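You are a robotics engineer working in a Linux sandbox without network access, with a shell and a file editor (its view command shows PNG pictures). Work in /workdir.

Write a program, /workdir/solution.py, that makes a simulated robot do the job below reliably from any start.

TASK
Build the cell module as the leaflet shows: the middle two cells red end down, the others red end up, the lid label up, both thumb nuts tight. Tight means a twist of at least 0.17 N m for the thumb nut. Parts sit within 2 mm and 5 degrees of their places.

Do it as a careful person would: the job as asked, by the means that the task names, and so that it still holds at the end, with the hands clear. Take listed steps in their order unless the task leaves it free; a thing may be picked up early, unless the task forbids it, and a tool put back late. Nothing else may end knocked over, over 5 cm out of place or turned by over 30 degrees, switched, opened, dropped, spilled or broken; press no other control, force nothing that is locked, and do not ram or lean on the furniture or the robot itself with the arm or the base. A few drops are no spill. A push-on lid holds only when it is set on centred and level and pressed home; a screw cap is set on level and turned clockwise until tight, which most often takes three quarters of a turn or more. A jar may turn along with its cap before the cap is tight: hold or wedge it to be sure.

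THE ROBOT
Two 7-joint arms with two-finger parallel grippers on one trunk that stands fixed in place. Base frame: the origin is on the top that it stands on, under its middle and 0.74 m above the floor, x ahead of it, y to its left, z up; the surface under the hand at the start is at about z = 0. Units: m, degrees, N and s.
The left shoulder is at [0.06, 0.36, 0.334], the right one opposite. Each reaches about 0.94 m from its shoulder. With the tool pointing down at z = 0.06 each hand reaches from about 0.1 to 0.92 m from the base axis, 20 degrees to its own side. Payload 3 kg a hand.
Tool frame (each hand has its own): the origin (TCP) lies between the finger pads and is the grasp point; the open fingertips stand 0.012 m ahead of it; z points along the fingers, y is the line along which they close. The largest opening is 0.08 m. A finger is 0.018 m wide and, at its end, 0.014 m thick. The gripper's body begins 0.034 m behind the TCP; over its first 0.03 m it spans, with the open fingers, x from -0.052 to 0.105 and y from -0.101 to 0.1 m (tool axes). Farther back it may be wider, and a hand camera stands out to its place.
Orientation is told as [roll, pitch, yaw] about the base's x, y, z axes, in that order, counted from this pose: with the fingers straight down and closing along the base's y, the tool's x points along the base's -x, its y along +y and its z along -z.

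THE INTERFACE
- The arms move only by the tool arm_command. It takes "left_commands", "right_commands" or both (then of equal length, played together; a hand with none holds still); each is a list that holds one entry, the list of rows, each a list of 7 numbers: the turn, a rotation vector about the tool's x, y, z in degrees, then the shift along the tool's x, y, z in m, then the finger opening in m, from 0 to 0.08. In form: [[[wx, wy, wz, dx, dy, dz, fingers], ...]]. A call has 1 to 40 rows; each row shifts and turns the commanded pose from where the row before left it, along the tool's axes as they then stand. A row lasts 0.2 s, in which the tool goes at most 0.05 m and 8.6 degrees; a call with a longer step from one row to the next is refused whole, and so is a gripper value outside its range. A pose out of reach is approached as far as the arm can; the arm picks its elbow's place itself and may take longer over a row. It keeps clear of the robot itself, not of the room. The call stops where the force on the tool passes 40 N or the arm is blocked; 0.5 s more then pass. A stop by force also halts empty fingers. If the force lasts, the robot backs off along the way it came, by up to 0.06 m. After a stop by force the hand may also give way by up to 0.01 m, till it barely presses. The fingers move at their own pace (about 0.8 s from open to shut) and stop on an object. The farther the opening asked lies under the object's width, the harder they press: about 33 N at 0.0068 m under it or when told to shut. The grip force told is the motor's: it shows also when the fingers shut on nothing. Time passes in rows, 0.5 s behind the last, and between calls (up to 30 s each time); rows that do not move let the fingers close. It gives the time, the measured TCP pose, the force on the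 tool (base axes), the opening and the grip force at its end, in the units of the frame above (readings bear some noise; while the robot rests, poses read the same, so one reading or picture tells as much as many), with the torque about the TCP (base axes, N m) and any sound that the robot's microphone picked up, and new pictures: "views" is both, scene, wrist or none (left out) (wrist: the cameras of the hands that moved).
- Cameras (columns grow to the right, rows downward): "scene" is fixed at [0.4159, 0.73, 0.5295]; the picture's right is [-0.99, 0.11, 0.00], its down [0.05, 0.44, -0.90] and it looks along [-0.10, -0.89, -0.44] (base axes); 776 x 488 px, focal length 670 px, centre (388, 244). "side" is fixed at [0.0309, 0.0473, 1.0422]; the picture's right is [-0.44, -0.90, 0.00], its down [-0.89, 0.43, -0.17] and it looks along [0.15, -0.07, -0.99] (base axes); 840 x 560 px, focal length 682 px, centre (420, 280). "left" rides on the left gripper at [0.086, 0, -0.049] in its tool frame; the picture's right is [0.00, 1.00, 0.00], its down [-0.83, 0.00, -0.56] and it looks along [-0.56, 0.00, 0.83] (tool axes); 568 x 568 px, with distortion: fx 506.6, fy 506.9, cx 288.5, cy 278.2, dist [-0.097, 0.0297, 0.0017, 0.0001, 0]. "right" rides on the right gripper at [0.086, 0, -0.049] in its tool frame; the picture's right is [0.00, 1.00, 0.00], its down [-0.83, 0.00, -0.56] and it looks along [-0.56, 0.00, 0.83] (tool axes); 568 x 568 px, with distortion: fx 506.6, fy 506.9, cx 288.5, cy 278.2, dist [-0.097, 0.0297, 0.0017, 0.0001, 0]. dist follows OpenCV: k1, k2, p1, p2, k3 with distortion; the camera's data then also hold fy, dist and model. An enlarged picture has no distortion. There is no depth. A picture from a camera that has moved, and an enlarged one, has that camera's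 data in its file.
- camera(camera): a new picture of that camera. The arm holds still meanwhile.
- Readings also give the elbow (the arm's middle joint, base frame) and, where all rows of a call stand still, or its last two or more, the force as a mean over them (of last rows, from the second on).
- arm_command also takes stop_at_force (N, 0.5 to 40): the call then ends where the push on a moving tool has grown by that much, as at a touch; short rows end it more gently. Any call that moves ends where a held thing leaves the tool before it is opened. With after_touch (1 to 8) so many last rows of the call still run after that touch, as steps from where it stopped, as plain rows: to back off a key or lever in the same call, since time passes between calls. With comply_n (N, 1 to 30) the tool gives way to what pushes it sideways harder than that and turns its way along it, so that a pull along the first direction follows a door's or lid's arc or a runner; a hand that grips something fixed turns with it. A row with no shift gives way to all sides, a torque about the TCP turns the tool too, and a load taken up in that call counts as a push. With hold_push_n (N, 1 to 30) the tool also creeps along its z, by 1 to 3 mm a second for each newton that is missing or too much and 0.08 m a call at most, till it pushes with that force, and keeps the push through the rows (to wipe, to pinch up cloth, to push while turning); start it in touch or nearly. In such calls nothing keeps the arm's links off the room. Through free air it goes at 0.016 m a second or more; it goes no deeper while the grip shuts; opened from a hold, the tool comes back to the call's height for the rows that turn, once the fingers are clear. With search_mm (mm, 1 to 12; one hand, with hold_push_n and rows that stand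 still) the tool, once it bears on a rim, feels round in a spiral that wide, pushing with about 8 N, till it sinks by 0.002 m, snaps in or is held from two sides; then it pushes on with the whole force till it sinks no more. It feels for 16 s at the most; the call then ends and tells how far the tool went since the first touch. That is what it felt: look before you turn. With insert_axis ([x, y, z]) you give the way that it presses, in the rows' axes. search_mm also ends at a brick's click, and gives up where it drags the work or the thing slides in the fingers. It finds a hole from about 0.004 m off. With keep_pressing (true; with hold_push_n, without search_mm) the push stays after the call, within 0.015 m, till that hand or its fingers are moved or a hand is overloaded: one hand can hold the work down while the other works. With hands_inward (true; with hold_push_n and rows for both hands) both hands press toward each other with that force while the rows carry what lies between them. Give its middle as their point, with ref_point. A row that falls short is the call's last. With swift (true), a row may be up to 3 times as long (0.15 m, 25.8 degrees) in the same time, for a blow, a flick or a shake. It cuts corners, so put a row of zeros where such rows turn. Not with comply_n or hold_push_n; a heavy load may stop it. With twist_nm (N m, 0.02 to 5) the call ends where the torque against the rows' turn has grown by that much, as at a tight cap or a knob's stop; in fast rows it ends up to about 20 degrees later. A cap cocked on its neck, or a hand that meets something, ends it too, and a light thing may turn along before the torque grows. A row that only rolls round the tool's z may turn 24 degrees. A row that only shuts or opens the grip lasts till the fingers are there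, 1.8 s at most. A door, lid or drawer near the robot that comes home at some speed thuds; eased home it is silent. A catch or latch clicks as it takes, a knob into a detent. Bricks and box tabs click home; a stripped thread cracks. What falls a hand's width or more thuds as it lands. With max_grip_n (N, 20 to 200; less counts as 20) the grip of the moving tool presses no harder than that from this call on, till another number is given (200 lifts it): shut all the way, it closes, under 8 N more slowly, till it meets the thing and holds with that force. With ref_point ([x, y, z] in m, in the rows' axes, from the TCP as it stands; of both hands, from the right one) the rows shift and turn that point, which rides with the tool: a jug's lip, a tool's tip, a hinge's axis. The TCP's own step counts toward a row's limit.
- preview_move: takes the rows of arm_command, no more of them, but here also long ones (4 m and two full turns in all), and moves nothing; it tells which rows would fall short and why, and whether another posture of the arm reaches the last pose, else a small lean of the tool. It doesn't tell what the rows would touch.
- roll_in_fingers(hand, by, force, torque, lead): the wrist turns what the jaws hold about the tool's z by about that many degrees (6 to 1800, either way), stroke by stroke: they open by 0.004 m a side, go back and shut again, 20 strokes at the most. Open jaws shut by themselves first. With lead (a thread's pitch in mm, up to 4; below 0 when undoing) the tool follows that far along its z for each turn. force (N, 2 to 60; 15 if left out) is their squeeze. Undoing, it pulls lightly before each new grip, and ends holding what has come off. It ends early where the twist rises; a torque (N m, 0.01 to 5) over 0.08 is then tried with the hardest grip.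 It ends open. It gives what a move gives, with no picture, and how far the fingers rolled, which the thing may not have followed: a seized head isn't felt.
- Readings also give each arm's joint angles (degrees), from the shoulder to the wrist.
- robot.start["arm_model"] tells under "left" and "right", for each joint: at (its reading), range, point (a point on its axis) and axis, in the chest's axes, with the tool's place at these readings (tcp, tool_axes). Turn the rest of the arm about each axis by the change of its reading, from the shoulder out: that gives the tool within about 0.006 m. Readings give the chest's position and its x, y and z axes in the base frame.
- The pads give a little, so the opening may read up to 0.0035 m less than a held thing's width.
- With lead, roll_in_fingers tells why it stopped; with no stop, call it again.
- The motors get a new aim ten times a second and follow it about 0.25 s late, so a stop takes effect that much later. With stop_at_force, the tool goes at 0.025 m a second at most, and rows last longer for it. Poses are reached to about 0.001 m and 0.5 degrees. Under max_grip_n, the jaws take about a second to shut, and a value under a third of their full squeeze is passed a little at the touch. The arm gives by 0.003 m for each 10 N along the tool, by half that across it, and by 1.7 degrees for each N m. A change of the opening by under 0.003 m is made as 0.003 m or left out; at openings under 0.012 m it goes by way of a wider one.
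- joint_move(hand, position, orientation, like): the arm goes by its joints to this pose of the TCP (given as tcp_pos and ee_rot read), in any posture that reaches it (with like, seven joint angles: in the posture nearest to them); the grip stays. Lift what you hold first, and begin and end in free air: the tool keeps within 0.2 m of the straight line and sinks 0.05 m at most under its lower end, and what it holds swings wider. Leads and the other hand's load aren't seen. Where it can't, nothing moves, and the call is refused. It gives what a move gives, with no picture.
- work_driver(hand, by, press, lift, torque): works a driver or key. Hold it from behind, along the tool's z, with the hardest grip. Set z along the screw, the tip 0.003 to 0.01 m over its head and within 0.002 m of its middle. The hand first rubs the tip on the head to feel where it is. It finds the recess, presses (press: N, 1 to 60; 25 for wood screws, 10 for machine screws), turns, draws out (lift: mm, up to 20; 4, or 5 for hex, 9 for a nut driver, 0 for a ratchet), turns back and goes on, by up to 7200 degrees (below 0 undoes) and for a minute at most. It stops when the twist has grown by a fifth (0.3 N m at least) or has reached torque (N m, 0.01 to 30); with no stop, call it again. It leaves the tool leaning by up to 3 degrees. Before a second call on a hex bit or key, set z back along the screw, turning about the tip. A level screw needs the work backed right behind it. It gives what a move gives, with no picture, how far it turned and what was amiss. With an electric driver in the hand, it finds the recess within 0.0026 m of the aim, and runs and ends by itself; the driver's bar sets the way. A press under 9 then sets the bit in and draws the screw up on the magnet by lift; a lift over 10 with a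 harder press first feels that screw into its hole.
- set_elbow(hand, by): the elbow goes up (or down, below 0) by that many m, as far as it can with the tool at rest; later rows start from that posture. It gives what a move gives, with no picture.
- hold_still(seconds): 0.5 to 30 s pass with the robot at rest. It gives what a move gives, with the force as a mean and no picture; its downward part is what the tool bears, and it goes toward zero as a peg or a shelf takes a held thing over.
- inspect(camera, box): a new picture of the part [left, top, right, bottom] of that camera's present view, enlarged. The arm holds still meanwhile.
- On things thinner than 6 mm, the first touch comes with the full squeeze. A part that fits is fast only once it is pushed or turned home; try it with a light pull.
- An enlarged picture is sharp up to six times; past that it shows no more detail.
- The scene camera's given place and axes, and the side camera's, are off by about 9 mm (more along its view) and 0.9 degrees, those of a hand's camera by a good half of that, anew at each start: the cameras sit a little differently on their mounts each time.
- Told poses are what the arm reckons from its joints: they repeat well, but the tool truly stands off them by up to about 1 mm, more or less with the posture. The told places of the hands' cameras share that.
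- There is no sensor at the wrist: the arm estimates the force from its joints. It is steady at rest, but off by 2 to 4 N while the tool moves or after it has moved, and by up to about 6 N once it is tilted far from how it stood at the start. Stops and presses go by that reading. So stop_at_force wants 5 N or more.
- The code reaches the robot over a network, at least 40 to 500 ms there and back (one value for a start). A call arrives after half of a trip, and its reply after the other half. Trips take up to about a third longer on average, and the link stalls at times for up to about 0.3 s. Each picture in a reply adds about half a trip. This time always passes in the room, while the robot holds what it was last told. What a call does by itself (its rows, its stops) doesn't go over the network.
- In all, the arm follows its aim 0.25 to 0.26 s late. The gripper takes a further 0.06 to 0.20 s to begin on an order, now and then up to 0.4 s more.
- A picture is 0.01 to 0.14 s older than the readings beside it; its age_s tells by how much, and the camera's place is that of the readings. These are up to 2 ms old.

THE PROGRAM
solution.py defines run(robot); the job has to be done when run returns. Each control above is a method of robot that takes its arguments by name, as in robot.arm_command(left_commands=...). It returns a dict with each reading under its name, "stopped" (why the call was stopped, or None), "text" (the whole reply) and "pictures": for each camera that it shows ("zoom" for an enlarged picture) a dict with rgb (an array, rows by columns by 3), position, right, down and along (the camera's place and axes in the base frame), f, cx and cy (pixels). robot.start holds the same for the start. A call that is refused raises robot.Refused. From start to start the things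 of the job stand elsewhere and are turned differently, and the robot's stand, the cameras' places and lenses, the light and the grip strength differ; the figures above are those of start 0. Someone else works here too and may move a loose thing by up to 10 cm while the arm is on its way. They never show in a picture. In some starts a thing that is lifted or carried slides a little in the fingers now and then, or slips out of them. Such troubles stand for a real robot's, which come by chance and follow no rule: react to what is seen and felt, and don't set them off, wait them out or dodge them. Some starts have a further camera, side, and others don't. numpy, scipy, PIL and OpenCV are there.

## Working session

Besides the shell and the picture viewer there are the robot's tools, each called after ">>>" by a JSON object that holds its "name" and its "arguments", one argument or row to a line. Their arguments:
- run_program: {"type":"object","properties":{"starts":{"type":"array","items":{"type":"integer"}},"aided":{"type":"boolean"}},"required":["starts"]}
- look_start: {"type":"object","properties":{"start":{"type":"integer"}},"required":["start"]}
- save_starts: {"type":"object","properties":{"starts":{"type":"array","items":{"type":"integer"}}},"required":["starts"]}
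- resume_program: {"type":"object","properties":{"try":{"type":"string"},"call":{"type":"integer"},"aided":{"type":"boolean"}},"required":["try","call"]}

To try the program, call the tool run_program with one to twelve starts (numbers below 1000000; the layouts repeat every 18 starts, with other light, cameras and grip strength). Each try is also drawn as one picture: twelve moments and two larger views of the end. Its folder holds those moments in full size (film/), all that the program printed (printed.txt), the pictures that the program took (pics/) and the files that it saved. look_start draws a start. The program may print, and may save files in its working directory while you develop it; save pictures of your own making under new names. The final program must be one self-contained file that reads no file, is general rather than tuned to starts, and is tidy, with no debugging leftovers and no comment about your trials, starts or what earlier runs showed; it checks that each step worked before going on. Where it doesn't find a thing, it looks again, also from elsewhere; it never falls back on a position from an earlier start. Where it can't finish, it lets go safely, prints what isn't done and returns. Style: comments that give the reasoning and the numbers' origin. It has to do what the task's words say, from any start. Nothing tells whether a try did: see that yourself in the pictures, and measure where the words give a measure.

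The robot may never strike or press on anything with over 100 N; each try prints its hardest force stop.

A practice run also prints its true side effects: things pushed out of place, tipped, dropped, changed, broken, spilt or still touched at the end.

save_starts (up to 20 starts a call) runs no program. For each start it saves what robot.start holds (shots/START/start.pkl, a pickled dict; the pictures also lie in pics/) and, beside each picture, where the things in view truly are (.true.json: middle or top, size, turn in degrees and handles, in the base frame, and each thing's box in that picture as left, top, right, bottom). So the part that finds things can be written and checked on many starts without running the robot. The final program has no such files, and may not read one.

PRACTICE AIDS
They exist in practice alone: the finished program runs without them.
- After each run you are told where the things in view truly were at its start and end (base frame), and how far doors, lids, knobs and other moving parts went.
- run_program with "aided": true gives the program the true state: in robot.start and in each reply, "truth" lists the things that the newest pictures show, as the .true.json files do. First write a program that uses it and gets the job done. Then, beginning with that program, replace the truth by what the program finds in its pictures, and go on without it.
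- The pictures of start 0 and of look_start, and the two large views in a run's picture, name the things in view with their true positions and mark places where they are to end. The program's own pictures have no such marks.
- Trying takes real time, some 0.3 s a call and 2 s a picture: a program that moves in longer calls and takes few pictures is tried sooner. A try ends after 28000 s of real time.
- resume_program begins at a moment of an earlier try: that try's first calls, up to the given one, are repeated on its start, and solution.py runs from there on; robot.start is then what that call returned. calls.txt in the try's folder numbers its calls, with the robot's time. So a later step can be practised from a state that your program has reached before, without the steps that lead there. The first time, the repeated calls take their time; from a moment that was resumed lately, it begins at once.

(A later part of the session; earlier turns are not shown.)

```bash
cd /workdir; ls src dev; wc -l src/*; cat dev/build.sh; cat dev/ed.py; cat dev/lg.sh
```

```text
dev:
base.py
base2.py
build.sh
camvar.py
col.npy
e1.py
ed.py
fit0.py
fix.pkl
kin0.py
lg.sh
lib.py
m1.py
m2.py
m3.py
m4.py
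m5.py
m6.py
m7.py
meas.pkl
meas.py
mock.py
rect.py
show.py
t_base.py
t_cal.py
t_col.py
t_dbg.py
t_det.py
t_gap.py
t_ik.py
t_l4.py
t_l5.py
t_lab.py
t_load.py
t_load2.py
t_load3.py
t_nut.py
t_plot.py
t_reach.py
t_room.py
t_self.py
t_self2.py
t_self3.py
t_self4.py
t_sits.py
t_slab.py
t_yaw.py
t_zoom.py
v1.py
v2.py
x_b2.py
x_base.py
x_h1.py
x_log.py
x_probe.py
x_res.py
x_self.py
x_survey.py
x_tw0.py
x_tw1.py
x_tw2.py

src:
p0_head.py
p1_arm.py
p2_parts.py
p3_vision.py
p4_scene.py
p5_rig.py
p6_plan.py
p7_job.py
    90 src/p0_head.py
   309 src/p1_arm.py
   226 src/p2_parts.py
   227 src/p3_vision.py
   229 src/p4_scene.py
   103 src/p5_rig.py
   341 src/p6_plan.py
   640 src/p7_job.py
  2165 total
#!/bin/bash
cd /workdir; cat src/p*.py "$@" > solution.py; python3 -m py_compile solution.py && wc -l solution.py
import glob
def sub(old,new,n=1):
    hits=[p for p in sorted(glob.glob('/workdir/src/p*.py')) if old in open(p).read()]
    assert len(hits)==1,(old[:80],hits)
    s=open(hits[0]).read(); assert s.count(old)==n,(old[:80],s.count(old)); open(hits[0],'w').write(s.replace(old,new))
def method(name,new,indent='    '):
    """replace a def (with its body) by new text"""
    import re
    pat=re.compile(r'^'+indent+r'def '+name+r'\(.*?(?=\n\n'+(indent+r'(?:def |@|# ---)|\n\n\n|\n?\Z' if indent else r'\n|\n?\Z')+')',re.S|re.M)
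    hits=[p for p in sorted(glob.glob('/workdir/src/p*.py')) if pat.search(open(p).read())]
    assert len(hits)==1,(name,hits)
    s=open(hits[0]).read(); assert len(pat.findall(s))==1,name
    open(hits[0],'w').write(pat.sub(lambda m:new.strip('\n'),s))
#!/bin/bash
# brief log
grep -v -E "   (load|case|held|lower True)" runs/$1/log.txt | cut -c1-${2:-190} | uniq -c | sed 's/^ *1 //; s/^ *//'
```

```bash
cd /workdir; cat src/p7*
```

```text
# ---------------------------------------------------------------- the job

class GiveUp(Exception):
    """The job can't be finished."""


# A load can only move in the pads' plane: it slides down, and it swings if it is held off its middle.
HELD = np.array([0.0003, 0.0002, 0.003, 0.2 * DEG, 3 * DEG, 0.2 * DEG])
SEATED = np.array([0.002, 0.002, 0.004, 1 * DEG, 1 * DEG, 2 * DEG])
GIVE = 0.0004      # m for each N along the tool: 0.3 mm by the arm and a little by the pads
TOUCH = 9      # N: a guarded move ends here, clear of the 2 to 4 N by which the force reading wanders


class Job:
    def __init__(self, robot):
        self.rig = Rig(robot)
        self.lenses = {hand: Lens(robot.start["pictures"][hand]) for hand in HANDS}
        self.scene = Scene(self.rig.arms, UnseenRoom(self.rig))
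        self.choose = Chooser(self.rig, self.scene)
        self.seats, self.filled, self.done = leaflet_seats(), [], []
        self.hands = []                      # those whose camera is calibrated
        self.busy, self.load = "right", None
        self.way_in = dict.fromkeys(HANDS, [])      # each arm's last path
        self.origin = np.eye(4)              # where the load was taken from
        self.good_place = np.eye(4)          # where the case stood when the room round it was last checked
        self.strength = 0.0                  # the force of the last grip on a nut
        self.last_seen = {}                  # for each kind, where to begin a search for it

    # ---- moving

    def travel(self, hand, q):
        """Takes an arm to a posture. If the robot refuses, it tries other ways, then backs out first."""
        rig = self.rig
        at_tool = finger_spheres(rig.width(hand))
        if self.load and hand == self.busy:
            at_tool = np.vstack([at_tool, load_spheres(self.load)])
        for attempt in range(5):
            if rig.is_at(hand, q):
                return
            planner = self.choose.planner(hand, rig.joints(OTHER[hand]))
            if attempt == 2:
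                back = [rig.joints(hand), *self.way_in[hand][-2::-1]]
                if all(planner.gap(np.linspace(a, b, 20), at_tool, [table(0.1)]).min() > -0.01
                       for a, b in zip(back, back[1:])):
                    with contextlib.suppress(NoWay):
                        rig.swing(hand, back)
            if path := planner.route(rig.joints(hand), q, at_tool, attempt in (0, 2)):
                with contextlib.suppress(NoWay):
                    rig.swing(hand, path)
                    self.way_in[hand] = path
                    return
        raise NoWay("no free way was found")

    def go(self, stand):
        """Takes up a stand's first pose. One that turns out to be out of bounds isn't chosen again."""
        hand, other = stand.hand, OTHER[stand.hand]
        try:
            # An arm moves only while the other one is parked.
            if not (self.rig.is_at(other, stand.park) or any(self.rig.is_at(hand, park) for park in PARKS)):
                self.travel(hand, PARKS[0])
            self.travel(other, stand.park)
            self.travel(hand, stand.q)
        except Setback:
            self.choose.barred.append(stand)
            raise

    def move(self, hand, *goals, **options):
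        fault = self.rig.glide(hand, *goals, **options)
        if fault:
            raise Setback(f"a move was stopped: {fault}")

    def rise(self, hand):
        """Lifts a hand, and what it holds, straight up out of the clutter."""
        load = self.load if self.load and hand == self.busy else NO_LOAD
        top = descent(self.rig.aim[hand], load)[0]
        if top[2, 3] - self.rig.aim[hand][2, 3] > 0.021:
            self.move(hand, top, speed=0.1)

    # ---- looking

    def snap(self, hand):
        picture = self.rig.picture(hand)
        return View(picture, self.rig.tool(hand), self.rig.width(hand), self.lenses[hand])

    def look(self, hand):
        view, held = self.snap(hand), None
        if self.load and hand == self.busy:
            self.check_hold()
            held = self.see_load(view)
        self.scene.update(view, held)
        return view, held

    def check_hold(self):
        if abs(self.rig.width(self.busy) - self.load.kind.width) > 0.004:
            raise Setback(f"the {self.load.kind.name} is not in the fingers")

    def see_load(self, view):
        """Measures how the load sits in the fingers. One picture can't tell a shift along the line of
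        sight, so a change is put down to what its weight can do: a slide down and a swing."""
        load, others = self.load, self.scene.all("case")
        down = unit(np.cross(view.tool[:3, 1], np.cross(-UP, view.tool[:3, 1])))
        pads = pose(view.tool[:3, 3], np.stack([np.cross(view.tool[:3, 1], down), view.tool[:3, 1], down], 1))

        def fit(slide, swing, spread):
            guess = pads @ pose(UP * slide, turn(1, swing)) @ inv(pads) @ view.tool @ load.frame
            held, support = refine([view], Thing(load.kind.held, guess), others, spread, (8, 5, 3, 2), pads)
            return held.frame, support * view.match(load.at(held.frame), others).score ** 2

        # The edges are only good to some 0.5 mm, so a change has to fit clearly better to be believed.
        frame, worth = fit(0, 0, HELD * (0.1, 1, 0.01, 1, 0.003, 1))
        changes = [([0], HELD * (0.3, 1, 1, 1, 0.003, 1)), (np.arange(-24, 25, 6) * DEG, HELD)]
        if load.kind is CELL and abs(load.frame[0, 2]) > np.sin(35 * DEG):
            changes = [([0], HELD * (1, 1, 1, 1, 0.003, 1))]      # seen end on, a cell shows no swing
        for swings, spread in changes:
            if worth < 0.6:
                tries = itertools.product(np.arange(0, 13, 3) * MM, swings)
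                other, better = max((fit(*change, spread) for change in tries), key=lambda found: found[1])
                # On a thing as small as a nut, that much edge error feigns a swing of up to 5 degrees.
                feigned = load.kind is NUT and len(swings) > 1 and apart(other, frame)[1] < 5 * DEG
                if better > 1.15 * worth + 0.03 and not feigned:
                    frame, worth = other, better
                    load.frame = inv(view.tool) @ frame
        load.trust = worth
        return load.at(view.tool @ load.frame)

    def observe(self, point, distance, yaws=SPINS[::2], leans=(0, 20 * DEG)):
        """Looks at a point, if some hand can. A slab in the fingers leaves only the picture's top free."""
        hands = [self.busy] if self.load else self.hands
        upward = 20 * DEG if self.load and self.load.kind in SLABS else 0
        stand = self.choose.viewpoint(hands, point, distance * (1.3 if upward else 1), yaws, leans, upward)
        if stand:
            self.go(stand)
            return self.look(stand.hand)[0]
        return None

    def find(self, name, fits=lambda thing: True):
        """The known things of a kind. If there are none, it looks round, from where one was last."""
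        def known():
            return [thing for thing in self.scene.all(name) if fits(thing)]

        def spots():
            centre, points = self.last_seen.get(name, self.last_seen["case"]), self.scene.room.points
            points = points[np.linalg.norm(points - self.last_seen["case"], axis=1) < 0.6]
            yield centre
            for _ in range(2):
                visited = []
                for point in points[np.argsort(np.linalg.norm(points - centre, axis=1))]:
                    if all(np.linalg.norm(point - other) > 0.22 for other in visited):
                        visited.append(point)
                        yield point

        for spot in spots():
            if known():
                break
            # Each look comes from another side, since things hide one another.
            self.observe(spot, 0.36, DICE.choice(SPINS) + SPINS[:12:2])
        if not known():
            raise GiveUp(f"no {name} was found")
        self.last_seen[name] = known()[0].place * (1, 1, 0)
        return known()

    def case(self):
        return self.find("case")[0]

    def see_case(self, view, held):
        """The case as this very view has it, even if only an end of it shows beside the load."""
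        known = self.scene.all("case")
        if not known:
            raise Setback("the case is not where it was")
        case = known[0]
        others = self.scene.beside(case, held)
        if view.match(case, others).seen > 0.05:
            found, support = refine([view], case, others, RESTING, (10, 6, 4, 3, 2))
            if support < 0.3 or view.match(found, others).score < 0.5:
                self.scene.things.remove(case)
                raise Setback("the case is not where it was")
            case.frame = found.frame
        return case

    # ---- getting to know the table

    def survey(self):
        """Each hand looks all round from high up; then the cameras are calibrated and the map is drawn."""
        rig, scene, views = self.rig, self.scene, []
        for hand in HANDS:
            self.move(hand, pose((-0.05, 0, max(0, 0.4 - rig.aim[hand][2, 3]))) @ rig.aim[hand])
        for hand, aside in (("right", 0.03), ("left", -0.16)):
            spot = tool_pose(rig.arms[hand].foot + (0.31, aside, 0.42), 0)
            stand = self.choose.stand(hand, [spot[None]], 0.08, [])
            if not stand:
                raise GiveUp("there is no room to look round")
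            own, arm = [], rig.arms[hand]
            # Five pictures, each of some 70 degrees of the table, cover the circle.
            for last in (arm.low[6] + arm.high[6]) / 2 + np.arange(140, -141, -70) * DEG:
                self.go(replace(stand, q=np.r_[stand.q[:6], last]))
                own.append(self.snap(hand))
            self.lenses[hand].balance(own)
            views += own
        scene.room, scene.things = Room(views), []
        for view in views:
            scene.update(view, colours=(GREY, ORANGE))
        self.hands, self.last_seen["case"] = list(HANDS), np.array([0.25, 0, 0])
        self.case()
        self.hands = []
        for hand in HANDS[::-1]:
            views += self.calibrate(hand, [view for view in views if view.lens is self.lenses[hand]])
        if not self.hands:
            raise Setback("no camera could be calibrated")
        for view in views:
            view.aim()
        scene.room, scene.things = Room(views[:10]), []
        for view in views:
            if any(view.lens is self.lenses[hand] for hand in self.hands):
                scene.update(view)
        scene.room = Room(views[:10], scene.things)
        return True

    def calibrate(self, hand, round_views):
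        """Fits a camera's mount to views of one large part from several sides, and gives those views.

        The fit is best where the part stood, so that is put on the tool's axis, where the work will be.
        The far views from the look round give the lever that fixes the camera's heading.
        """
        scene, lens = self.scene, self.lenses[hand]
        for target in scene.all("case")[:1] + scene.all("plate")[:1] + scene.all("lid")[:1]:
            middle, stands = apply(target.frame, target.kind.corners).mean(0), []
            for side, distance in zip(SPINS[::6], (0.22, 0.28, 0.22, 0.28)):
                on_axis = np.arccos(MOUNT[2, 2]) - np.arcsin(MOUNT[0, 3] / distance)
                yaws = side + SPINS[:3] - SPINS[1]
                stands.append(self.choose.viewpoint([hand], middle, distance, yaws, (0,), on_axis)
                              or self.choose.viewpoint([hand], middle, distance, yaws)
                              or self.choose.viewpoint([hand], middle, 0.34, side + SPINS[:5] - SPINS[2]))
            stands, near = sorted(filter(None, stands), key=lambda stand: stand.q[6]), []
            for stand in stands if len(stands) > 2 else []:
                with contextlib.suppress(NoWay):
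                    self.go(stand)
                    near.append(self.snap(hand))
            views, sightings = [], []
            for view in near + [view for view in round_views if view.shows(view.project(middle), 60)]:
                # An uncalibrated camera misjudges the height too.
                seen = scene.home_in(view, target, [scene.robot], 0.03).thing
                seen, support = refine([view], seen, [scene.robot], SEATED * 4, (12, 8, 5, 3, 2))
                if support > 0.35:
                    views.append(view)
                    sightings.append(seen)
            if len(set(near) & set(views)) > 2 and refine(views, target, [scene.robot], RESTING * (3, 3, 1, 1, 1, 1),
                                                          (2, 3, 2, 2), sightings=sightings)[1] > 0.5:
                self.hands.append(hand)
                return near
            lens.fix = np.zeros(6)
            for view in round_views:
                view.aim()
        return []

    # ---- picking and placing

    def reach_for(self, thing, stand):
        """Brings the fingers down at a thing, as a last look from above has it."""
        rig, hand = self.rig, stand.hand
        planned, self.busy = thing.frame, hand
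        self.last_seen[thing.kind.name] = thing.place * (1, 1, 0)
        rig.grip(hand, stand.opening)
        self.go(stand)
        self.look(hand)
        if thing not in self.scene.things or np.linalg.norm(thing.place - planned[:3, 3]) > 0.012:
            raise Setback(f"the {thing.kind.name} is not where it was")
        tools = descent(thing.frame @ inv(planned) @ stand.work, thing.at(inv(stand.work) @ planned))
        self.check_room(stand, tools, finger_spheres(stand.opening), self.scene.beside(thing)[1:])
        self.move(hand, tools[0])
        if rig.glide(hand, tools[-1], stop_at_force=TOUCH) and rig.tool(hand)[2, 3] > tools[-1][2, 3] + 0.003:
            self.choose.barred.append(stand)
            raise Setback(f"the fingers met something on the way to the {thing.kind.name}")

    def take(self, thing, stand):
        """Closes the fingers on a thing where it lies."""
        load = thing.seen_from(stand.work)
        self.reach_for(thing, stand)
        self.load, self.origin = load, thing.frame
        self.scene.things.remove(thing)
        self.rig.grip(stand.hand, 0)
        self.check_hold()

    def pick(self, thing, stand):
        self.take(thing, stand)
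        self.rise(stand.hand)
        self.check_hold()

    def drag(self, thing, stand, way):
        """Slides a thing over the table. It stops short, with no harm, if it runs into something."""
        self.take(thing, stand)
        try:
            self.rig.glide(stand.hand, *way @ inv(self.load.frame), stop_at_force=2 * TOUCH)
        finally:
            self.leave()

    def push(self, thing, stand, shift):
        rig, hand = self.rig, stand.hand
        self.reach_for(thing, stand)
        start, back = rig.aim[hand], pose(-0.008 * unit(shift[:3, 3]))
        rig.glide(hand, shift @ start, stop_at_force=2 * TOUCH)
        self.move(hand, back @ rig.aim[hand])
< truncated lines 304-335 >
...ose.direct(hands, part, seat, case):
                return self.pick(part, stand)
        # The best move makes the part ready for its seat; failing that, one may at least free it a little.
        gains = (lambda part, case: choose.direct(hands, part, seat, case),
                 lambda part, case: choose.can_hold(hands, part, seat),
                 lambda part, case: choose.can_hold(hands, part))
        for gain, part in itertools.product(gains, parts):
            if gain(part, case):
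                continue
            slides = not is_upright_cell(part)
            if plan := slides and choose.dragging(hands, part, lambda moved: gain(moved, case)):
                return self.drag(part, *plan)
            if stand := choose.picking(hands, part, seat, lambda hand, load: self.resting(hand, load, seat, part)):
                return self.pick(part, stand)
            if plan := slides and choose.pushing(hands, part, lambda moved: gain(moved, case)):
                return self.push(part, *plan)
            if self.shift_case(lambda moved: gain(part, moved) and self.suits(moved)):
                return None
        return self.unbar(f"no hand can take a part for {seat.name}")

    def resting(self, hand, load, seat, gone=None):
        """A stand to put a load on the table so that it can be taken again in a hold that seats it."""
        choose, kind, case = self.choose, load.kind, self.case()
        if kind is CELL and seat.frame[2, 2] < 0:
            return None      # a cell can't stand on its button
        solids, near = self.scene.beside(gone)[1:], gone.frame if gone else self.origin
        spots = choose.free_spots(Thing(kind, pose((*near[:2, 3], -kind.corners[0, 2]))), solids)
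        for frame in itertools.islice(spots, 24):
            stand = choose.placing(hand, load, frame, solids)
            with self.scene.without(gone):
                if stand and choose.direct(self.hands, Thing(kind, frame, 0), seat, case):
                    return stand
        return None

    def put_back(self):
        """Returns the load to where it was taken from, or else to any free spot."""
        load, things = self.load, self.scene.things
        around = [thing for thing in things if thing.kind is not BLOCK]
        stand = self.choose.placing(self.busy, load, self.origin, around)
        height = RESTS[load.kind.name][0][1] if abs(self.origin[2, 2]) > 0.9 else self.origin[2, 3]
        spots = self.choose.free_spots(load.at(raised(self.origin, height - self.origin[2, 3])), things)
        for frame in itertools.islice(spots, 24):
            stand = stand or self.choose.placing(self.busy, load, frame, things)
        if not stand:
            raise GiveUp(f"there is no place to put the {load.kind.name} down")
        self.set_down(stand)

    def set_down(self, stand):
        hand, kind, frame = stand.hand, self.load.kind, stand.work @ self.load.frame
        self.go(stand)
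        self.look(hand)
        tools = descent(frame @ inv(self.load.frame), self.load)
        self.check_room(stand, tools, np.vstack([finger_spheres(open_for(kind, True)), load_spheres(self.load)]),
                        [thing for thing in self.scene.things if thing.kind is not BLOCK])
        self.move(hand, tools[0])
        if not self.lower(hand, tools[-1], 0.006):
            self.choose.barred.append(stand)
            raise Setback(f"the {kind.name} met something above the table")
        self.leave()

    def lower(self, hand, tool, within):
        """Feels its way down to 1 mm past a pose, for a light touch. Tells whether the load got near enough."""
        height = (tool @ self.load.frame)[2, 3] + within
        self.rig.glide(hand, raised(tool, -0.001), stop_at_force=TOUCH)
        self.check_hold()
        if 0 < (self.rig.tool(hand) @ self.load.frame)[2, 3] - height < 0.006:
            self.see_load(self.snap(hand))      # a load that has slid in the fingers touches early
        return (self.rig.tool(hand) @ self.load.frame)[2, 3] < height

    def deliver(self, seat):
        """Brings the load to its seat, or else to the table for a better hold. Tells whether it is seated."""
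        rig, hand, case = self.rig, self.busy, self.case()
        stand = self.choose.seating(hand, self.load, seat, case, self.scene.things)
        if not stand:
            stand = self.resting(hand, self.load, seat)
            self.set_down(stand) if stand else self.put_back()
            return False
        goal = inv(case.frame) @ stand.work @ self.load.frame
        self.go(stand)
        # After a miss it tries again 1.2 mm to each side; the bevels catch a part from about 1.5 mm off.
        for aside in np.array([(0, 0, 0), (0, 0, 0), (1, 0, 0), (-1, 0, 0), (0, 1, 0), (0, -1, 0)]) * 0.0012:
            self.rise(hand)
            tool = self.see_case(*self.look(hand)).frame @ goal @ inv(self.load.frame) @ pose(aside)
            if not alike(tool, stand.work, 0.012, (4 if seat.kind is NUT else 8) * DEG):
                raise Setback(f"the case or the {seat.kind.name} has shifted")
            self.move(hand, descent(tool, self.load)[0])
            if self.lower(hand, tool, 0.0017 if seat.kind is NUT else 0.003):
                break
        else:
            self.choose.barred.append(stand)
            raise Setback(f"{seat.name} does not go in")
        if seat.kind is NUT:
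            rig.roll(hand, stand.sweep, PITCH * stand.sweep / (2 * np.pi))
            seat.turned = stand.sweep
        self.scene.build_up([*self.filled, seat])
        self.let_go()
        return True

    def sits(self, seat):
        """Whether a look from the side shows a part at its seat, rather than above it or nowhere.

        At its true height a part scores 0.3 to 0.8, 3 mm off it half of that, and if it is missing 0.1.
        """
        for distance in (0.17, 0.2, 0.25):
            self.scene.build_up([*self.filled, seat])
            middle = apply(self.case().frame @ seat.now, seat.kind.corners[-1:] * UP)[0]
            if view := self.observe(middle, distance, DICE.permutation(SPINS)[:12], np.array([-15, 0, 20]) * DEG):
                case, worths = self.see_case(view, None), []
                self.scene.build_up([other for other in self.filled if other is not seat])
                for lift in np.array([0, 3, 6, 10, 15, 22]) * MM:
                    part = Thing(seat.kind, raised(case.frame @ seat.now, lift))
                    found, support = refine([view], part, self.scene.beside(None), SEATED / 4, (3, 2))
                    worths.append(support * view.match(found, self.scene.beside(None)).score)
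                self.note = worths
                if worths[0] > max(0.18, 0.8 * max(worths)):
                    self.scene.build_up([*self.filled, seat])
                    return True
        self.scene.build_up(self.filled)
        return False

    # ---- screwing

    def wind(self, hand, seat, start, angle, press=0.0, force=FULL_GRIP):
        """One stroke, and the way back with open fingers. Gives how far the pads slid down the nut.

        press is the push on the nut, as a share of the grip force. The arm's give turns it into a way.
        """
        rig = self.rig
        self.move(hand, start)
        rig.grip(hand, 0, force)
        if abs(rig.width(hand) - NUT.width) > 0.002:
            raise Setback(f"{seat.name} is not between the fingers")
        self.strength = rig.now[hand + "_grip_force"]
        if press:
            self.move(hand, raised(start, -press * self.strength * GIVE))
        height = rig.tool(hand)[2, 3]
        rig.roll(hand, angle, PITCH * angle / (2 * np.pi))
        slide, seat.turned = height - rig.tool(hand)[2, 3], seat.turned + angle
        rig.grip(hand, open_for(NUT, True))
        self.move(hand, start @ pose(axes=turn(2, angle)))
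        rig.roll(hand, -angle)
        return slide

    def follow_spin(self, hand, seat):
        """Finds the case again after a stroke, and gives how far it has turned along with the nut."""
        view, case = self.snap(hand), self.case()
        before, post, others = case.frame, pose((case.frame @ seat.frame)[:3, 3]), self.scene.beside(case)
        self.scene.build_up(self.filled)
        guesses = (case.at(post @ pose(axes=turn(2, -a)) @ inv(post) @ before) for a in np.arange(0, 49, 4) * DEG)
        case.frame = max((refine([view], guess, others, RESTING, (12, 8, 4, 2)) for guess in guesses),
                         key=lambda fit: fit[1])[0].frame
        return apart(before, case.frame)[1]

    def tighten(self, seat):
        """Runs a started nut down in long strokes, then twists it in short ones as hard as can be.

        The pads slip round the nut at 0.009 N m for each N of grip, so at 0.18 N m or more. The case
        spins on the table at about that twist too, but holds 0.009 N m more for each N of push on it.
        """
        if not (stand := self.choose.winding(self.hands, self.case(), seat)):
            self.unbar(f"no hand has room to turn {seat.name}")
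            return False
        hand = self.busy = stand.hand

        def start():
            tool = over_nut(self.case(), seat, heading(stand.work) + np.pi)
            if not alike(tool, stand.work, 0.012, 8 * DEG):
                raise Setback("the case has shifted")
            return tool

        self.rig.grip(hand, open_for(NUT, True))
        self.go(stand)
        self.see_case(*self.look(hand))
        self.move(hand, descent(start())[0])
        self.move(hand, start(), stop_at_force=TOUCH)
        while (angle := min(stand.sweep, DOWN - 30 * DEG - seat.turned)) > 10 * DEG:
            self.wind(hand, seat, start(), angle)
        # Under a push, pads that slip round also slide down, by 2 mm or more; else by 0.7 mm at most.
        # With the lightest grip they slip before the case spins. A nut may have taken the thread late.
        slips = 0
        while slips < 2:
            if seat.turned > 2 * DOWN:
                self.take_off(stand, seat)
                raise Setback(f"{seat.name} does not take the thread")
            slips = slips + 1 if self.wind(hand, seat, start(), SWEEPS[-1], 1 / 3, LIGHT_GRIP) > 0.0013 else 0
        # The push uses up some of the pads' hold, so it is eased till the case begins to spin.
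        # From 28 N of grip on, the first stroke already gives 0.22 N m.
        self.follow_spin(hand, seat)
        for press in (1 / 3, 0.2, 0.15, 0.15, 0.1, 0.1):
            self.wind(hand, seat, start(), 40 * DEG, press)
            if self.follow_spin(hand, seat) > 4 * DEG or self.strength > 28:
                break
        self.rise(hand)
        return True

    def take_off(self, stand, seat):
        """Lifts a loose nut off its post."""
        self.filled.remove(seat)
        self.scene.build_up(self.filled)
        seat.turned = 0.0
        self.load = Thing(NUT, inv(self.rig.aim[stand.hand]) @ self.case().frame @ seat.now)
        self.rig.grip(stand.hand, 0)

    # ---- the whole

    def insist(self, step, what):
        """Repeats a step till it tells that it is done, and picks itself up after each setback."""
        troubled = False
        for _ in range(12):
            try:
                if troubled:
                    self.recover()
                troubled = False
                if step():
                    return
            except Setback as setback:
                print(f"{what}: {setback}; trying again")
                troubled = True
        raise GiveUp(f"{what} failed again and again")

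    def recover(self):
        """Gets the working hand aloft, with its load if it still has that."""
        rig, hand = self.rig, self.busy
        rig.rest()
        if self.load and abs(rig.width(hand) - self.load.kind.width) > 0.004:
            self.last_seen[self.load.kind.name], self.load = rig.tool(hand)[:3, 3] * (1, 1, 0), None
        if not self.load and rig.opening[hand] == 0:
            rig.grip(hand, rig.width(hand) + 0.007)
        self.rise(hand)

    def unbar(self, reason):
        """With no way left, those that failed once get another chance."""
        if not self.choose.barred:
            raise GiveUp(reason)
        self.choose.barred.clear()

    def shift_case(self, serves):
        """Drags the case to a place that serves. Tells whether it did."""
        case = self.case()
        if plan := self.choose.dragging(self.hands, case, serves):
            self.drag(case, *plan)
        return bool(plan)

    def suits(self, case, parts=()):
        """Whether the hands can do the rest of the work on the case, and can take some parts beside it."""
        return (all(self.choose.can_hold(self.hands, part) for part in parts)
                and self.choose.workable(self.hands, case, self.seats[len(self.done):]))

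    def make_room(self):
        """Moves the case if it stands too close to something. Where it can't, a leaning hand may manage."""
        case = self.case()
        if not alike(case.frame, self.good_place, 0.01, 5 * DEG):
            if not self.suits(case):
                slabs = [thing for thing in self.scene.things
                         if thing.kind in SLABS and self.choose.can_hold(self.hands, thing)]
                if self.shift_case(lambda moved: self.suits(moved, slabs)) or self.shift_case(self.suits):
                    return
            self.good_place = case.frame

    def fill(self, seat):
        if not self.load:
            self.make_room()
            self.fetch(seat)
        if not self.load or not self.deliver(seat):
            return False
        if not self.sits(seat):
            raise Setback("the part is not in its seat")
        self.filled.append(seat)
        return True

    def finish(self, seat):
        """Fills a seat, unless that is done, and tightens a nut."""
        if seat not in self.filled and not self.fill(seat):
            return False
        if seat.kind is NUT:
            self.make_room()
            if not self.tighten(seat):
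                return False
            if not self.sits(seat):
                raise Setback("the nut is not down on the lid")
        self.done.append(seat)
        return True

    def build(self):
        self.insist(self.survey, "looking round")
        for seat in self.seats:
            self.insist(lambda: self.finish(seat), seat.name)

    def withdraw(self):
        """Puts down whatever is still held and folds both arms away."""
        if self.load:
            self.put_back()
        for hand in (self.busy, OTHER[self.busy]):
            self.travel(hand, PARKS[0])
        return True


def run(robot):
    job = Job(robot)
    for stage in (job.build, lambda: job.insist(job.withdraw, "clearing the hands")):
        try:
            stage()
        except GiveUp as reason:
            print(f"Giving up: {reason}.")
    left = [seat.name for seat in job.seats if seat not in job.done]
    print(f"Not done: {', '.join(left)}." if left else "The module is built and both nuts are tight.")
```

```bash
cd /workdir; sed -n 298,340p src/p7*; cat src/p6*
```

```text
    def push(self, thing, stand, shift):
        rig, hand = self.rig, stand.hand
        self.reach_for(thing, stand)
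        start, back = rig.aim[hand], pose(-0.008 * unit(shift[:3, 3]))
        rig.glide(hand, shift @ start, stop_at_force=2 * TOUCH)
        self.move(hand, back @ rig.aim[hand])
        thing.frame, thing.error = rig.aim[hand] @ inv(start) @ thing.frame, 0.008
        self.rise(hand)
        self.look(hand)

    def check_room(self, stand, tools, at_tool, things):
        if self.choose.planner(stand.hand, stand.park).hand_gap(tools, at_tool, things).min() < -0.002:
            raise Setback("a closer look shows too little room for the hand")

    def let_go(self):
        hand, kind, self.load = self.busy, self.load.kind, None
        self.rig.grip(hand, open_for(kind, True))
        self.rise(hand)

    def leave(self):
        """Lets go of a load that rests on something, and looks how it stands."""
        kind, frame = self.load.kind, self.rig.tool(self.busy) @ self.load.frame
        axes, height, _ = max(RESTS[kind.name], key=lambda rest: rest[0][2] @ frame[2, :3])
        frame = pose((*frame[:2, 3], height), turn(2, heading(frame @ pose(axes=axes.T))) @ axes)
        self.scene.things.append(self.scene.settled(Thing(kind, frame, 0.004)))
        self.last_seen[kind.name] = frame[:3, 3] * (1, 1, 0)
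        self.let_go()
        self.look(self.busy)

    def fetch(self, seat):
        """Takes a part for a seat. If no hold on it can seat it, it is first moved to where one can."""
        case, choose, hands = self.case(), self.choose, self.hands
        parts = self.find(seat.kind.name, lambda thing: thing.frame[2, 2] * seat.frame[2, 2] > -0.5
                          and np.linalg.norm(thing.place - case.place) < 0.8)
        # Standing cells go before lying ones, which can serve either way up.
        parts = sorted(parts, key=lambda thing: -round(abs(thing.frame[2, 2])))
        for part in parts:
            if stand := choose.direct(hands, part, seat, case):
                return self.pick(part, stand)
        # The best move makes the part ready for its seat; failing that, one may at least free it a little.
        gains = (lambda part, case: choose.direct(hands, part, seat, case),
                 lambda part, case: choose.can_hold(hands, part, seat),
                 lambda part, case: choose.can_hold(hands, part))


# ---------------------------------------------------------------- choosing grasps and postures

@dataclass(eq=False)
class Seat:
    """Where a part belongs in the case's frame, and heights above that: where it meets its pocket
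    or the posts, and where it may be let go."""
    name: str
    kind: Kind
    frame: np.ndarray
    entry: float
    drops: tuple
    turned: float = 0.0      # of a nut: how far it has been screwed on

    @property
    def now(self):
        """Where the part should be by now."""
        return raised(self.frame, THREAD * max(0, 1 - self.turned / DOWN) * (self.kind is NUT))


PITCH, THREAD = 0.001, 0.006      # a nut takes the thread 6 mm above the lid and sinks 1 mm a turn
DOWN = 2 * np.pi * THREAD / PITCH


def leaflet_seats():
    """The seats in the leaflet's order.

    A cell is let go 18 mm deep in its pocket, since the fingers must stay above its neighbours.
    """
    cells = [Seat(f"cell {k + 1}", CELL, pose(np.array([x, y, 38.5]) * MM, FLIP if x == 0 else np.eye(3)),
                  0.04, (0.022, 0.03)) for k, (x, y) in enumerate(POCKETS)]
    slabs = [Seat(f"the {kind.name}", kind, pose(UP * z), 0.1025 - z, (0.0,))
             for kind, z in ((PLATE, 0.0735), (LID, 0.0815))]
    nuts = [Seat(f"nut {k + 1}", NUT, pose((x * MM, 0, 0.0935)), 0.009, (THREAD,)) for k, x in enumerate(POST_X)]
    return cells + slabs + nuts


@dataclass
class Stand:
    """A way to work at one spot: tool poses from aloft down to the work, and both arms' postures."""
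    hand: str
    tools: np.ndarray
    q: np.ndarray
    park: np.ndarray
    opening: float
    cost: float
    sweep: float = 0.0       # how far the tool can then turn clockwise

    @property
    def work(self):
        return self.tools[-1]


OTHER = dict(zip(HANDS, HANDS[::-1]))
# An idle arm folds up over its foot. If the other one has to reach round it, it turns away or stands up.
PARKS = np.array([[a, -30, 0, -100, 0, 70, 45] for a in (0, 25, -25)]
                 + [[a, -20, 0, -35, 0, 90, 45] for a in (0, 45, -45, 90, -90)]) * DEG
# A lean of the tool costs accuracy, so it is used only where the upright tool doesn't fit.
LEANS = np.array([0, 10, -10, 20, -20, 30, 40, 50]) * DEG
SPINS = np.arange(0, 360, 15) * DEG
SWEEPS = np.array([270, 180, 120, 75, 48]) * DEG      # strokes for a nut, the longest that fits first


def open_for(kind, narrow=False):
    """The opening that leaves a thing ample room, or just enough: to let go, and in tight spots."""
    return kind.width + (0.007 if narrow else 0.016)


def spins(kind):
    return SPINS if kind.is_round else np.array([0, np.pi])


def low_over(spot, floor, yaw, lean):
    """A tool pose whose fingertips' lower corner stays 1.5 mm above a floor."""
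    return tool_pose((*spot[:2], floor + 0.0015 + 0.012 * np.cos(lean) + 0.009 * abs(np.sin(lean))), yaw, lean)


def grasps(thing, seat):
    """Groups of tool poses that take a thing, best first. The poses of a group all give the same hold.

    With no seat, it is only to be slid about. The case is taken by a post, or else by the slab on them.
    """
    kind, place = thing.kind, thing.place
    floor = apply(thing.frame, kind.corners)[:, 2].min() + 0.0735 * (kind.name == "case")

    def along(by, yaws, lean):
        return [low_over(place - by * turn(2, yaw)[:, 0], floor, yaw, lean) for yaw in yaws]

    if is_upright_cell(thing):
        # Taken 7 mm under its top end, it can go deep into a pocket between other cells.
        for back, lean in itertools.product((0, 0.007), np.r_[LEANS, 60 * DEG, 70 * DEG]):
            yield [tool_pose(place + UP * 0.028, yaw, lean) @ pose(-UP * back) for yaw in SPINS]
    elif kind is CELL:
        lengthwise = np.arctan2(*thing.frame[1::-1, 2])
        if seat:
            # A lying cell is taken near the end that is to be on top, with the camera on that side.
            for lean in np.array([-20, -10, 0]) * DEG:
                yield along(0.024, [lengthwise + np.pi * (seat.frame[2, 2] > 0)], lean)
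        else:
            for lean, by in itertools.product(np.r_[LEANS, -30 * DEG, 60 * DEG], (0, 0.03, -0.03)):
                yield along(by, [lengthwise, lengthwise + np.pi], lean)
    elif kind is NUT:
        for lean in LEANS:
            yield along(0, SPINS, lean)
    elif kind.width == CASE.width:
        for lean, x, askew in itertools.product(LEANS, POST_X, SPINS[::2]):
            yield [thing.frame @ tool_pose((x * MM, 0, 0.075), askew, lean)]
    else:
        choices = itertools.product(np.array([0, 15, -15, 30, -30, 42, -42, 48, -48]) * MM, LEANS)
        for by, lean in sorted(choices, key=lambda c: abs(c[0] - 0.002) / 0.015 + abs(c[1]) / (10 * DEG)):
            yield along(by, heading(thing.frame) + spins(kind), lean)


def over_nut(case, seat, yaw):
    """The fingertips stay 5.5 mm above the lid, and have 7.5 mm of the nut's wheel when that is down."""
    return tool_pose((case.frame @ seat.frame)[:3, 3] + UP * 0.0175, yaw)


NO_LOAD = Thing(NUT, pose((0, 0, -0.02)))      # stands in for a load where there is none: it adds no size


def descent(tool, load=NO_LOAD):
    """Tool poses straight down to this one, from where hand and load clear all clutter by 1 cm."""
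    shape = np.vstack([HAND_SPHERES, finger_spheres(0.08)])
    low = (apply(tool, shape[:, :3])[:, 2] - shape[:, 3]).min()
    rise = CLUTTER + 0.01 - min(low, apply(tool @ load.frame, load.kind.corners)[:, 2].min())
    return np.array([raised(tool, by) for by in np.linspace(max(rise, 0.02), 0, int(max(rise, 0) / 0.03) + 2)])


def turning(sweep):
    """What follows a tool pose in a stroke of the wrist."""
    return lambda tool: tool @ pose(axes=turn(2, np.linspace(0, sweep, int(sweep / (15 * DEG)) + 1)[1:]))


def load_spheres(load):
    """Spheres that wrap a thing, in the frame that it is given in."""
    low, high = load.kind.corners[0], load.kind.corners[-1]
    counts = np.ceil((high - low) / 0.025).astype(int)
    cells = [np.linspace(a, b, 2 * n + 1)[1::2] for a, b, n in zip(low, high, counts)]
    centres = apply(load.frame, np.array(list(itertools.product(*cells))))
    return np.c_[centres, np.full(len(centres), 0.013)]


class Chooser:
    """Decides which hand does a step, and how. A load is a thing given in the tool's frame."""

    def __init__(self, rig, scene):
        self.rig, self.scene, self.barred = rig, scene, []

    def planner(self, hand, other_q):
        arms = self.rig.arms
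        return Planner(arms[hand], arms[OTHER[hand]], other_q, self.scene.room.solids)

    def parks(self, hand, spot):
        """Postures for the other arm while a hand works at a spot; the one that it is in comes first."""
        other = OTHER[hand]
        crowded = np.linalg.norm((spot - self.rig.arms[other].foot)[:2]) < 0.35
        parked = [k for k, park in enumerate(PARKS) if self.rig.is_at(other, park)]
        for k in dict.fromkeys([*parked, *range(len(PARKS) if crowded else 1)]):
            if not k or self.planner(other, PARKS[0]).gap(PARKS[k, None], finger_spheres(0.08), [])[0] > 0.01:
                yield PARKS[k]

    def stand(self, hand, chains, opening, solids, then=None, hasty=False):
        """The best of some descents that the arm can make, or None. With hasty, any that will do.

        then gives the tool poses that must be able to follow a descent's last one.
        """
        fingers, solids = finger_spheres(opening), [table(), *solids]
        barred = [stand.work for stand in self.barred if stand.hand == hand]
        chains = [chain for chain in chains if not any(alike(chain[-1], work, 0.01, 20 * DEG) for work in barred)]
        for park in self.parks(hand, chains[0][-1, :3, 3]) if chains else []:
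            planner, found = self.planner(hand, park), []
            for chain in chains:
                tools = np.concatenate([chain, then(chain[-1])]) if then else chain
                if planner.hand_gap(tools, fingers, solids).min() < 0:
                    continue
                posture = planner.posture(tools, fingers, solids, self.rig.joints(hand))
                if posture:
                    room = planner.hand_gap(tools, fingers, solids[1:]).min()
                    cost = posture[0] + 2 * max(0, 1 - room / 0.012) + 0.5 * (park != PARKS[0]).any()
                    found.append(Stand(hand, chain, posture[1], park, opening, cost))
                    if hasty:
                        break
            if found:
                return min(found, key=lambda stand: stand.cost)
        return None

    def placing(self, hand, load, frame, solids, sweep=0.0, hasty=False):
        """How a hand can bring its load down to a pose, turned in any way that comes to the same."""
        tools = [pose(frame[:3, 3], turn(2, angle) @ frame[:3, :3]) @ inv(load.frame) for angle in spins(load.kind)]
        stand = self.stand(hand, [descent(tool, load) for tool in tools], open_for(load.kind, True), solids,
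                           turning(sweep), hasty)
        return stand and replace(stand, sweep=sweep)

    def seating(self, hand, load, seat, case, solids, sweeps=SWEEPS, hasty=False):
        """How a hand can bring its load to a seat. A nut needs an upright tool with room to turn."""
        if load.kind is NUT and load.frame[2, 2] > -np.cos(5 * DEG):
            return None
        sweeps = (0,) if load.kind is not NUT else sweeps[-1:] if hasty else sweeps
        for drop, sweep in itertools.product(seat.drops, sweeps):
            stand = self.placing(hand, load, raised(case.frame @ seat.frame, drop), solids, sweep, hasty=hasty)
            if stand:
                return stand
        return None

    def winding(self, hands, case, seat):
        """How a hand can turn a started nut, in strokes as long as there is room for."""
        chains, solids = [descent(over_nut(case, seat, yaw)) for yaw in SPINS], self.scene.beside(case)[1:]
        for sweep in SWEEPS:
            stands = [self.stand(hand, chains, open_for(NUT, True), solids, turning(sweep)) for hand in hands]
            if any(stands):
                return replace(min(filter(None, stands), key=lambda stand: stand.cost), sweep=sweep)
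        return None

    def holds(self, hands, thing, seat):
        """Yields, hold by hold and best first, the stands from which the hands can take a thing so."""
        solids = self.scene.beside(thing)[1:] + [replace(thing, error=0)] * (thing.kind.name == "case")
        for tools in grasps(thing, seat):
            chains = [descent(tool, thing.seen_from(tool)) for tool in tools]
            yield filter(None, (self.stand(hand, chains, open_for(thing.kind), solids)
                                or self.stand(hand, chains, open_for(thing.kind, True), solids) for hand in hands))

    def can_hold(self, hands, thing, seat=None):
        return any(itertools.chain.from_iterable(self.holds(hands, thing, seat)))

    def picking(self, hands, thing, seat, onward, groups=None):
        """How to lift a thing so that onward(hand, load) finds a way on."""
        for stands in itertools.islice(self.holds(hands, thing, seat), groups):
            found = []
            for stand in stands:
                load = thing.seen_from(stand.work)
                # A slab that is held by an end swings down between the pads.
                after = np.abs(load.place[0]) < 0.036 and onward(stand.hand, load)
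                if after:
                    found.append(replace(stand, cost=stand.cost + after.cost))
            if found:
                return min(found, key=lambda stand: stand.cost)
        return None

    def direct(self, hands, thing, seat, case):
        """A pick from which a thing can go straight on to its seat."""
        solids = self.scene.beside(thing)[1:]
        return self.picking(hands, thing, seat,
                            lambda hand, load: self.seating(hand, load, seat, case, solids, hasty=True),
                            groups=None if thing.kind is CELL else 1 if thing.kind is NUT else 14)

    def would_serve(self, thing, frame, serves):
        """Puts a test to the scene as it would be with a thing at another pose."""
        moved = Thing(thing.kind, frame, 0)
        with self.scene.without(thing, moved):
            return serves(moved)

    def dragging(self, hands, thing, serves):
        """How to move a thing to a pose that serves: a stand, and the thing's way.

        It slides over the table. Only a cell or a nut, which is light, may be lifted over what is in the way.
        """
        solids = self.scene.beside(thing)[1:]
        stands = list(itertools.islice(itertools.chain.from_iterable(self.holds(hands, thing, None)), 8))
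        spots = ((frame, self.slides(thing, frame, solids))
                 for frame in itertools.islice(self.free_spots(thing, solids), 200 if stands else 0))
        for frame, slides in itertools.islice((spot for spot in spots if spot[1] or thing.kind.is_round), 30):
            stops = [thing.frame, *([] if slides else [raised(thing.frame, CLUTTER), raised(frame, CLUTTER)]), frame]
            way = np.concatenate([between(a, b)[1:] for a, b in zip(stops, stops[1:])])
            for first in stands:
                load = thing.seen_from(first.work)
                onward = np.concatenate([way @ inv(load.frame), descent(frame @ inv(load.frame), load)[::-1]])
                if stand := self.stand(first.hand, [first.tools], first.opening, solids, lambda _: onward):
                    break
            if stand and self.would_serve(thing, frame, serves):
                return stand, way
        return None

    def pushing(self, hands, thing, serves):
        """How to push a thing to a pose that serves: a stand behind it, and the tool's shift from there.

        Pushed square on and through its middle by the flat of the shut fingers, it keeps its heading.
        """
        solids = self.scene.beside(thing)[1:]
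        for distance, side in itertools.product(np.arange(0.04, 0.2, 0.03), SPINS[::6]):
            ahead = unit(turn(2, side) @ thing.frame[:3, 1] * (1, 1, 0))
            frame = pose(distance * ahead) @ thing.frame
            if not self.slides(thing, frame, solids):
                continue
            # The fingers, 9 to 14 mm thick that way, come down 20 mm behind it and push a little too far.
            back = ((apply(thing.frame, thing.kind.corners) - thing.place) @ ahead).min() - 0.02
            shift, yaws = pose((distance + 0.02) * ahead), np.arctan2(*ahead[1::-1]) + SPINS[::6]
            stands = (self.stand(hand, [descent(low_over(thing.place + back * ahead, 0, yaw, lean)) for yaw in yaws], 0,
                                 solids, lambda tool: np.r_[between(tool, shift @ tool), descent(shift @ tool)[::-1]])
                      for lean in LEANS for hand in hands)
            if (stand := next(filter(None, stands), None)) and self.would_serve(thing, frame, serves):
                return stand, shift
        return None

    def room_round(self, thing, frames, solids):
        """The room that a thing would have at each of some poses."""
        shape = load_spheres(thing.at(np.eye(4)))
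        return least_gap([*solids, self.scene.robot, *self.scene.room.solids], apply(frames, shape[:, :3]), shape[:, 3])

    def slides(self, thing, frame, solids):
        """Whether a thing's straight way over the table to a pose is free."""
        room = self.room_round(thing, between(thing.frame, frame), solids)
        return room.min() >= min(0.004, room[0]) and room[-1] > 0.01 and frame[0, 3] > 0.03

    def free_spots(self, thing, solids):
        """Poses on the bare table, near that of a thing, with room round them; the roomiest first."""
        points = self.scene.room.points[::3] + UP * thing.place[2]
        points = points[(np.linalg.norm(points - thing.place, axis=1) < 0.4) & (points[:, 0] > 0.1)]
        yaws = np.repeat([0] if spins_freely(thing) else np.arange(-150, 181, 30) * DEG, len(points))
        frames = pose(np.resize(points, (len(yaws), 3)), turn(2, yaws) @ thing.frame[:3, :3])
        # The arms have the most freedom well clear of their own columns and of the trunk.
        columns = [arm.foot for arm in self.rig.arms.values()] + [np.zeros(3)]
        cramped = np.maximum(0, 0.26 - cdist(frames[:, :3, 3], columns).min(1))
        room, chosen = self.room_round(thing, frames, solids), []
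        cost = (0.15 * np.linalg.norm(frames[:, :3, 3] - thing.place, axis=1) + 0.01 * np.abs(yaws)
                - np.minimum(room, 0.04) + 0.3 * cramped)
        for k in np.argsort(cost):
            if room[k] > 0.01 and not any(alike(frames[k], frame, 0.035, 40 * DEG) for frame in chosen):
                chosen.append(frames[k])
                yield frames[k]

    def workable(self, hands, case, seats):
        """Whether some hand can serve each seat in its best hold, and turn a nut by half a turn at a time."""
        solids = [thing for thing in self.scene.things if thing.kind.name not in ("case", "cell")]
        for seat in seats:
            part = Thing(seat.kind, seat.frame)
            load = part.seen_from(next(grasps(part, seat))[0])
            if not any(self.seating(hand, load, seat, case, [case, *solids], [np.pi], True) for hand in hands):
                return False
        return True

    def viewpoint(self, hands, point, distance, yaws, leans=(0, 20 * DEG), upward=0.0):
        """A stand whose camera has a point at some distance, upward (an angle) of the picture's middle."""
        seen = apply(MOUNT, distance * np.array([[0, -np.sin(upward), np.cos(upward)]]))[0]
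        for lean in leans:
            tools = [tool_pose(point, yaw, lean) @ pose(-seen) for yaw in yaws]
            found = [self.stand(hand, [tool[None] for tool in tools], 0.08, []) for hand in hands]
            if any(found):
                return min(filter(None, found), key=lambda stand: stand.cost)
        return None
```

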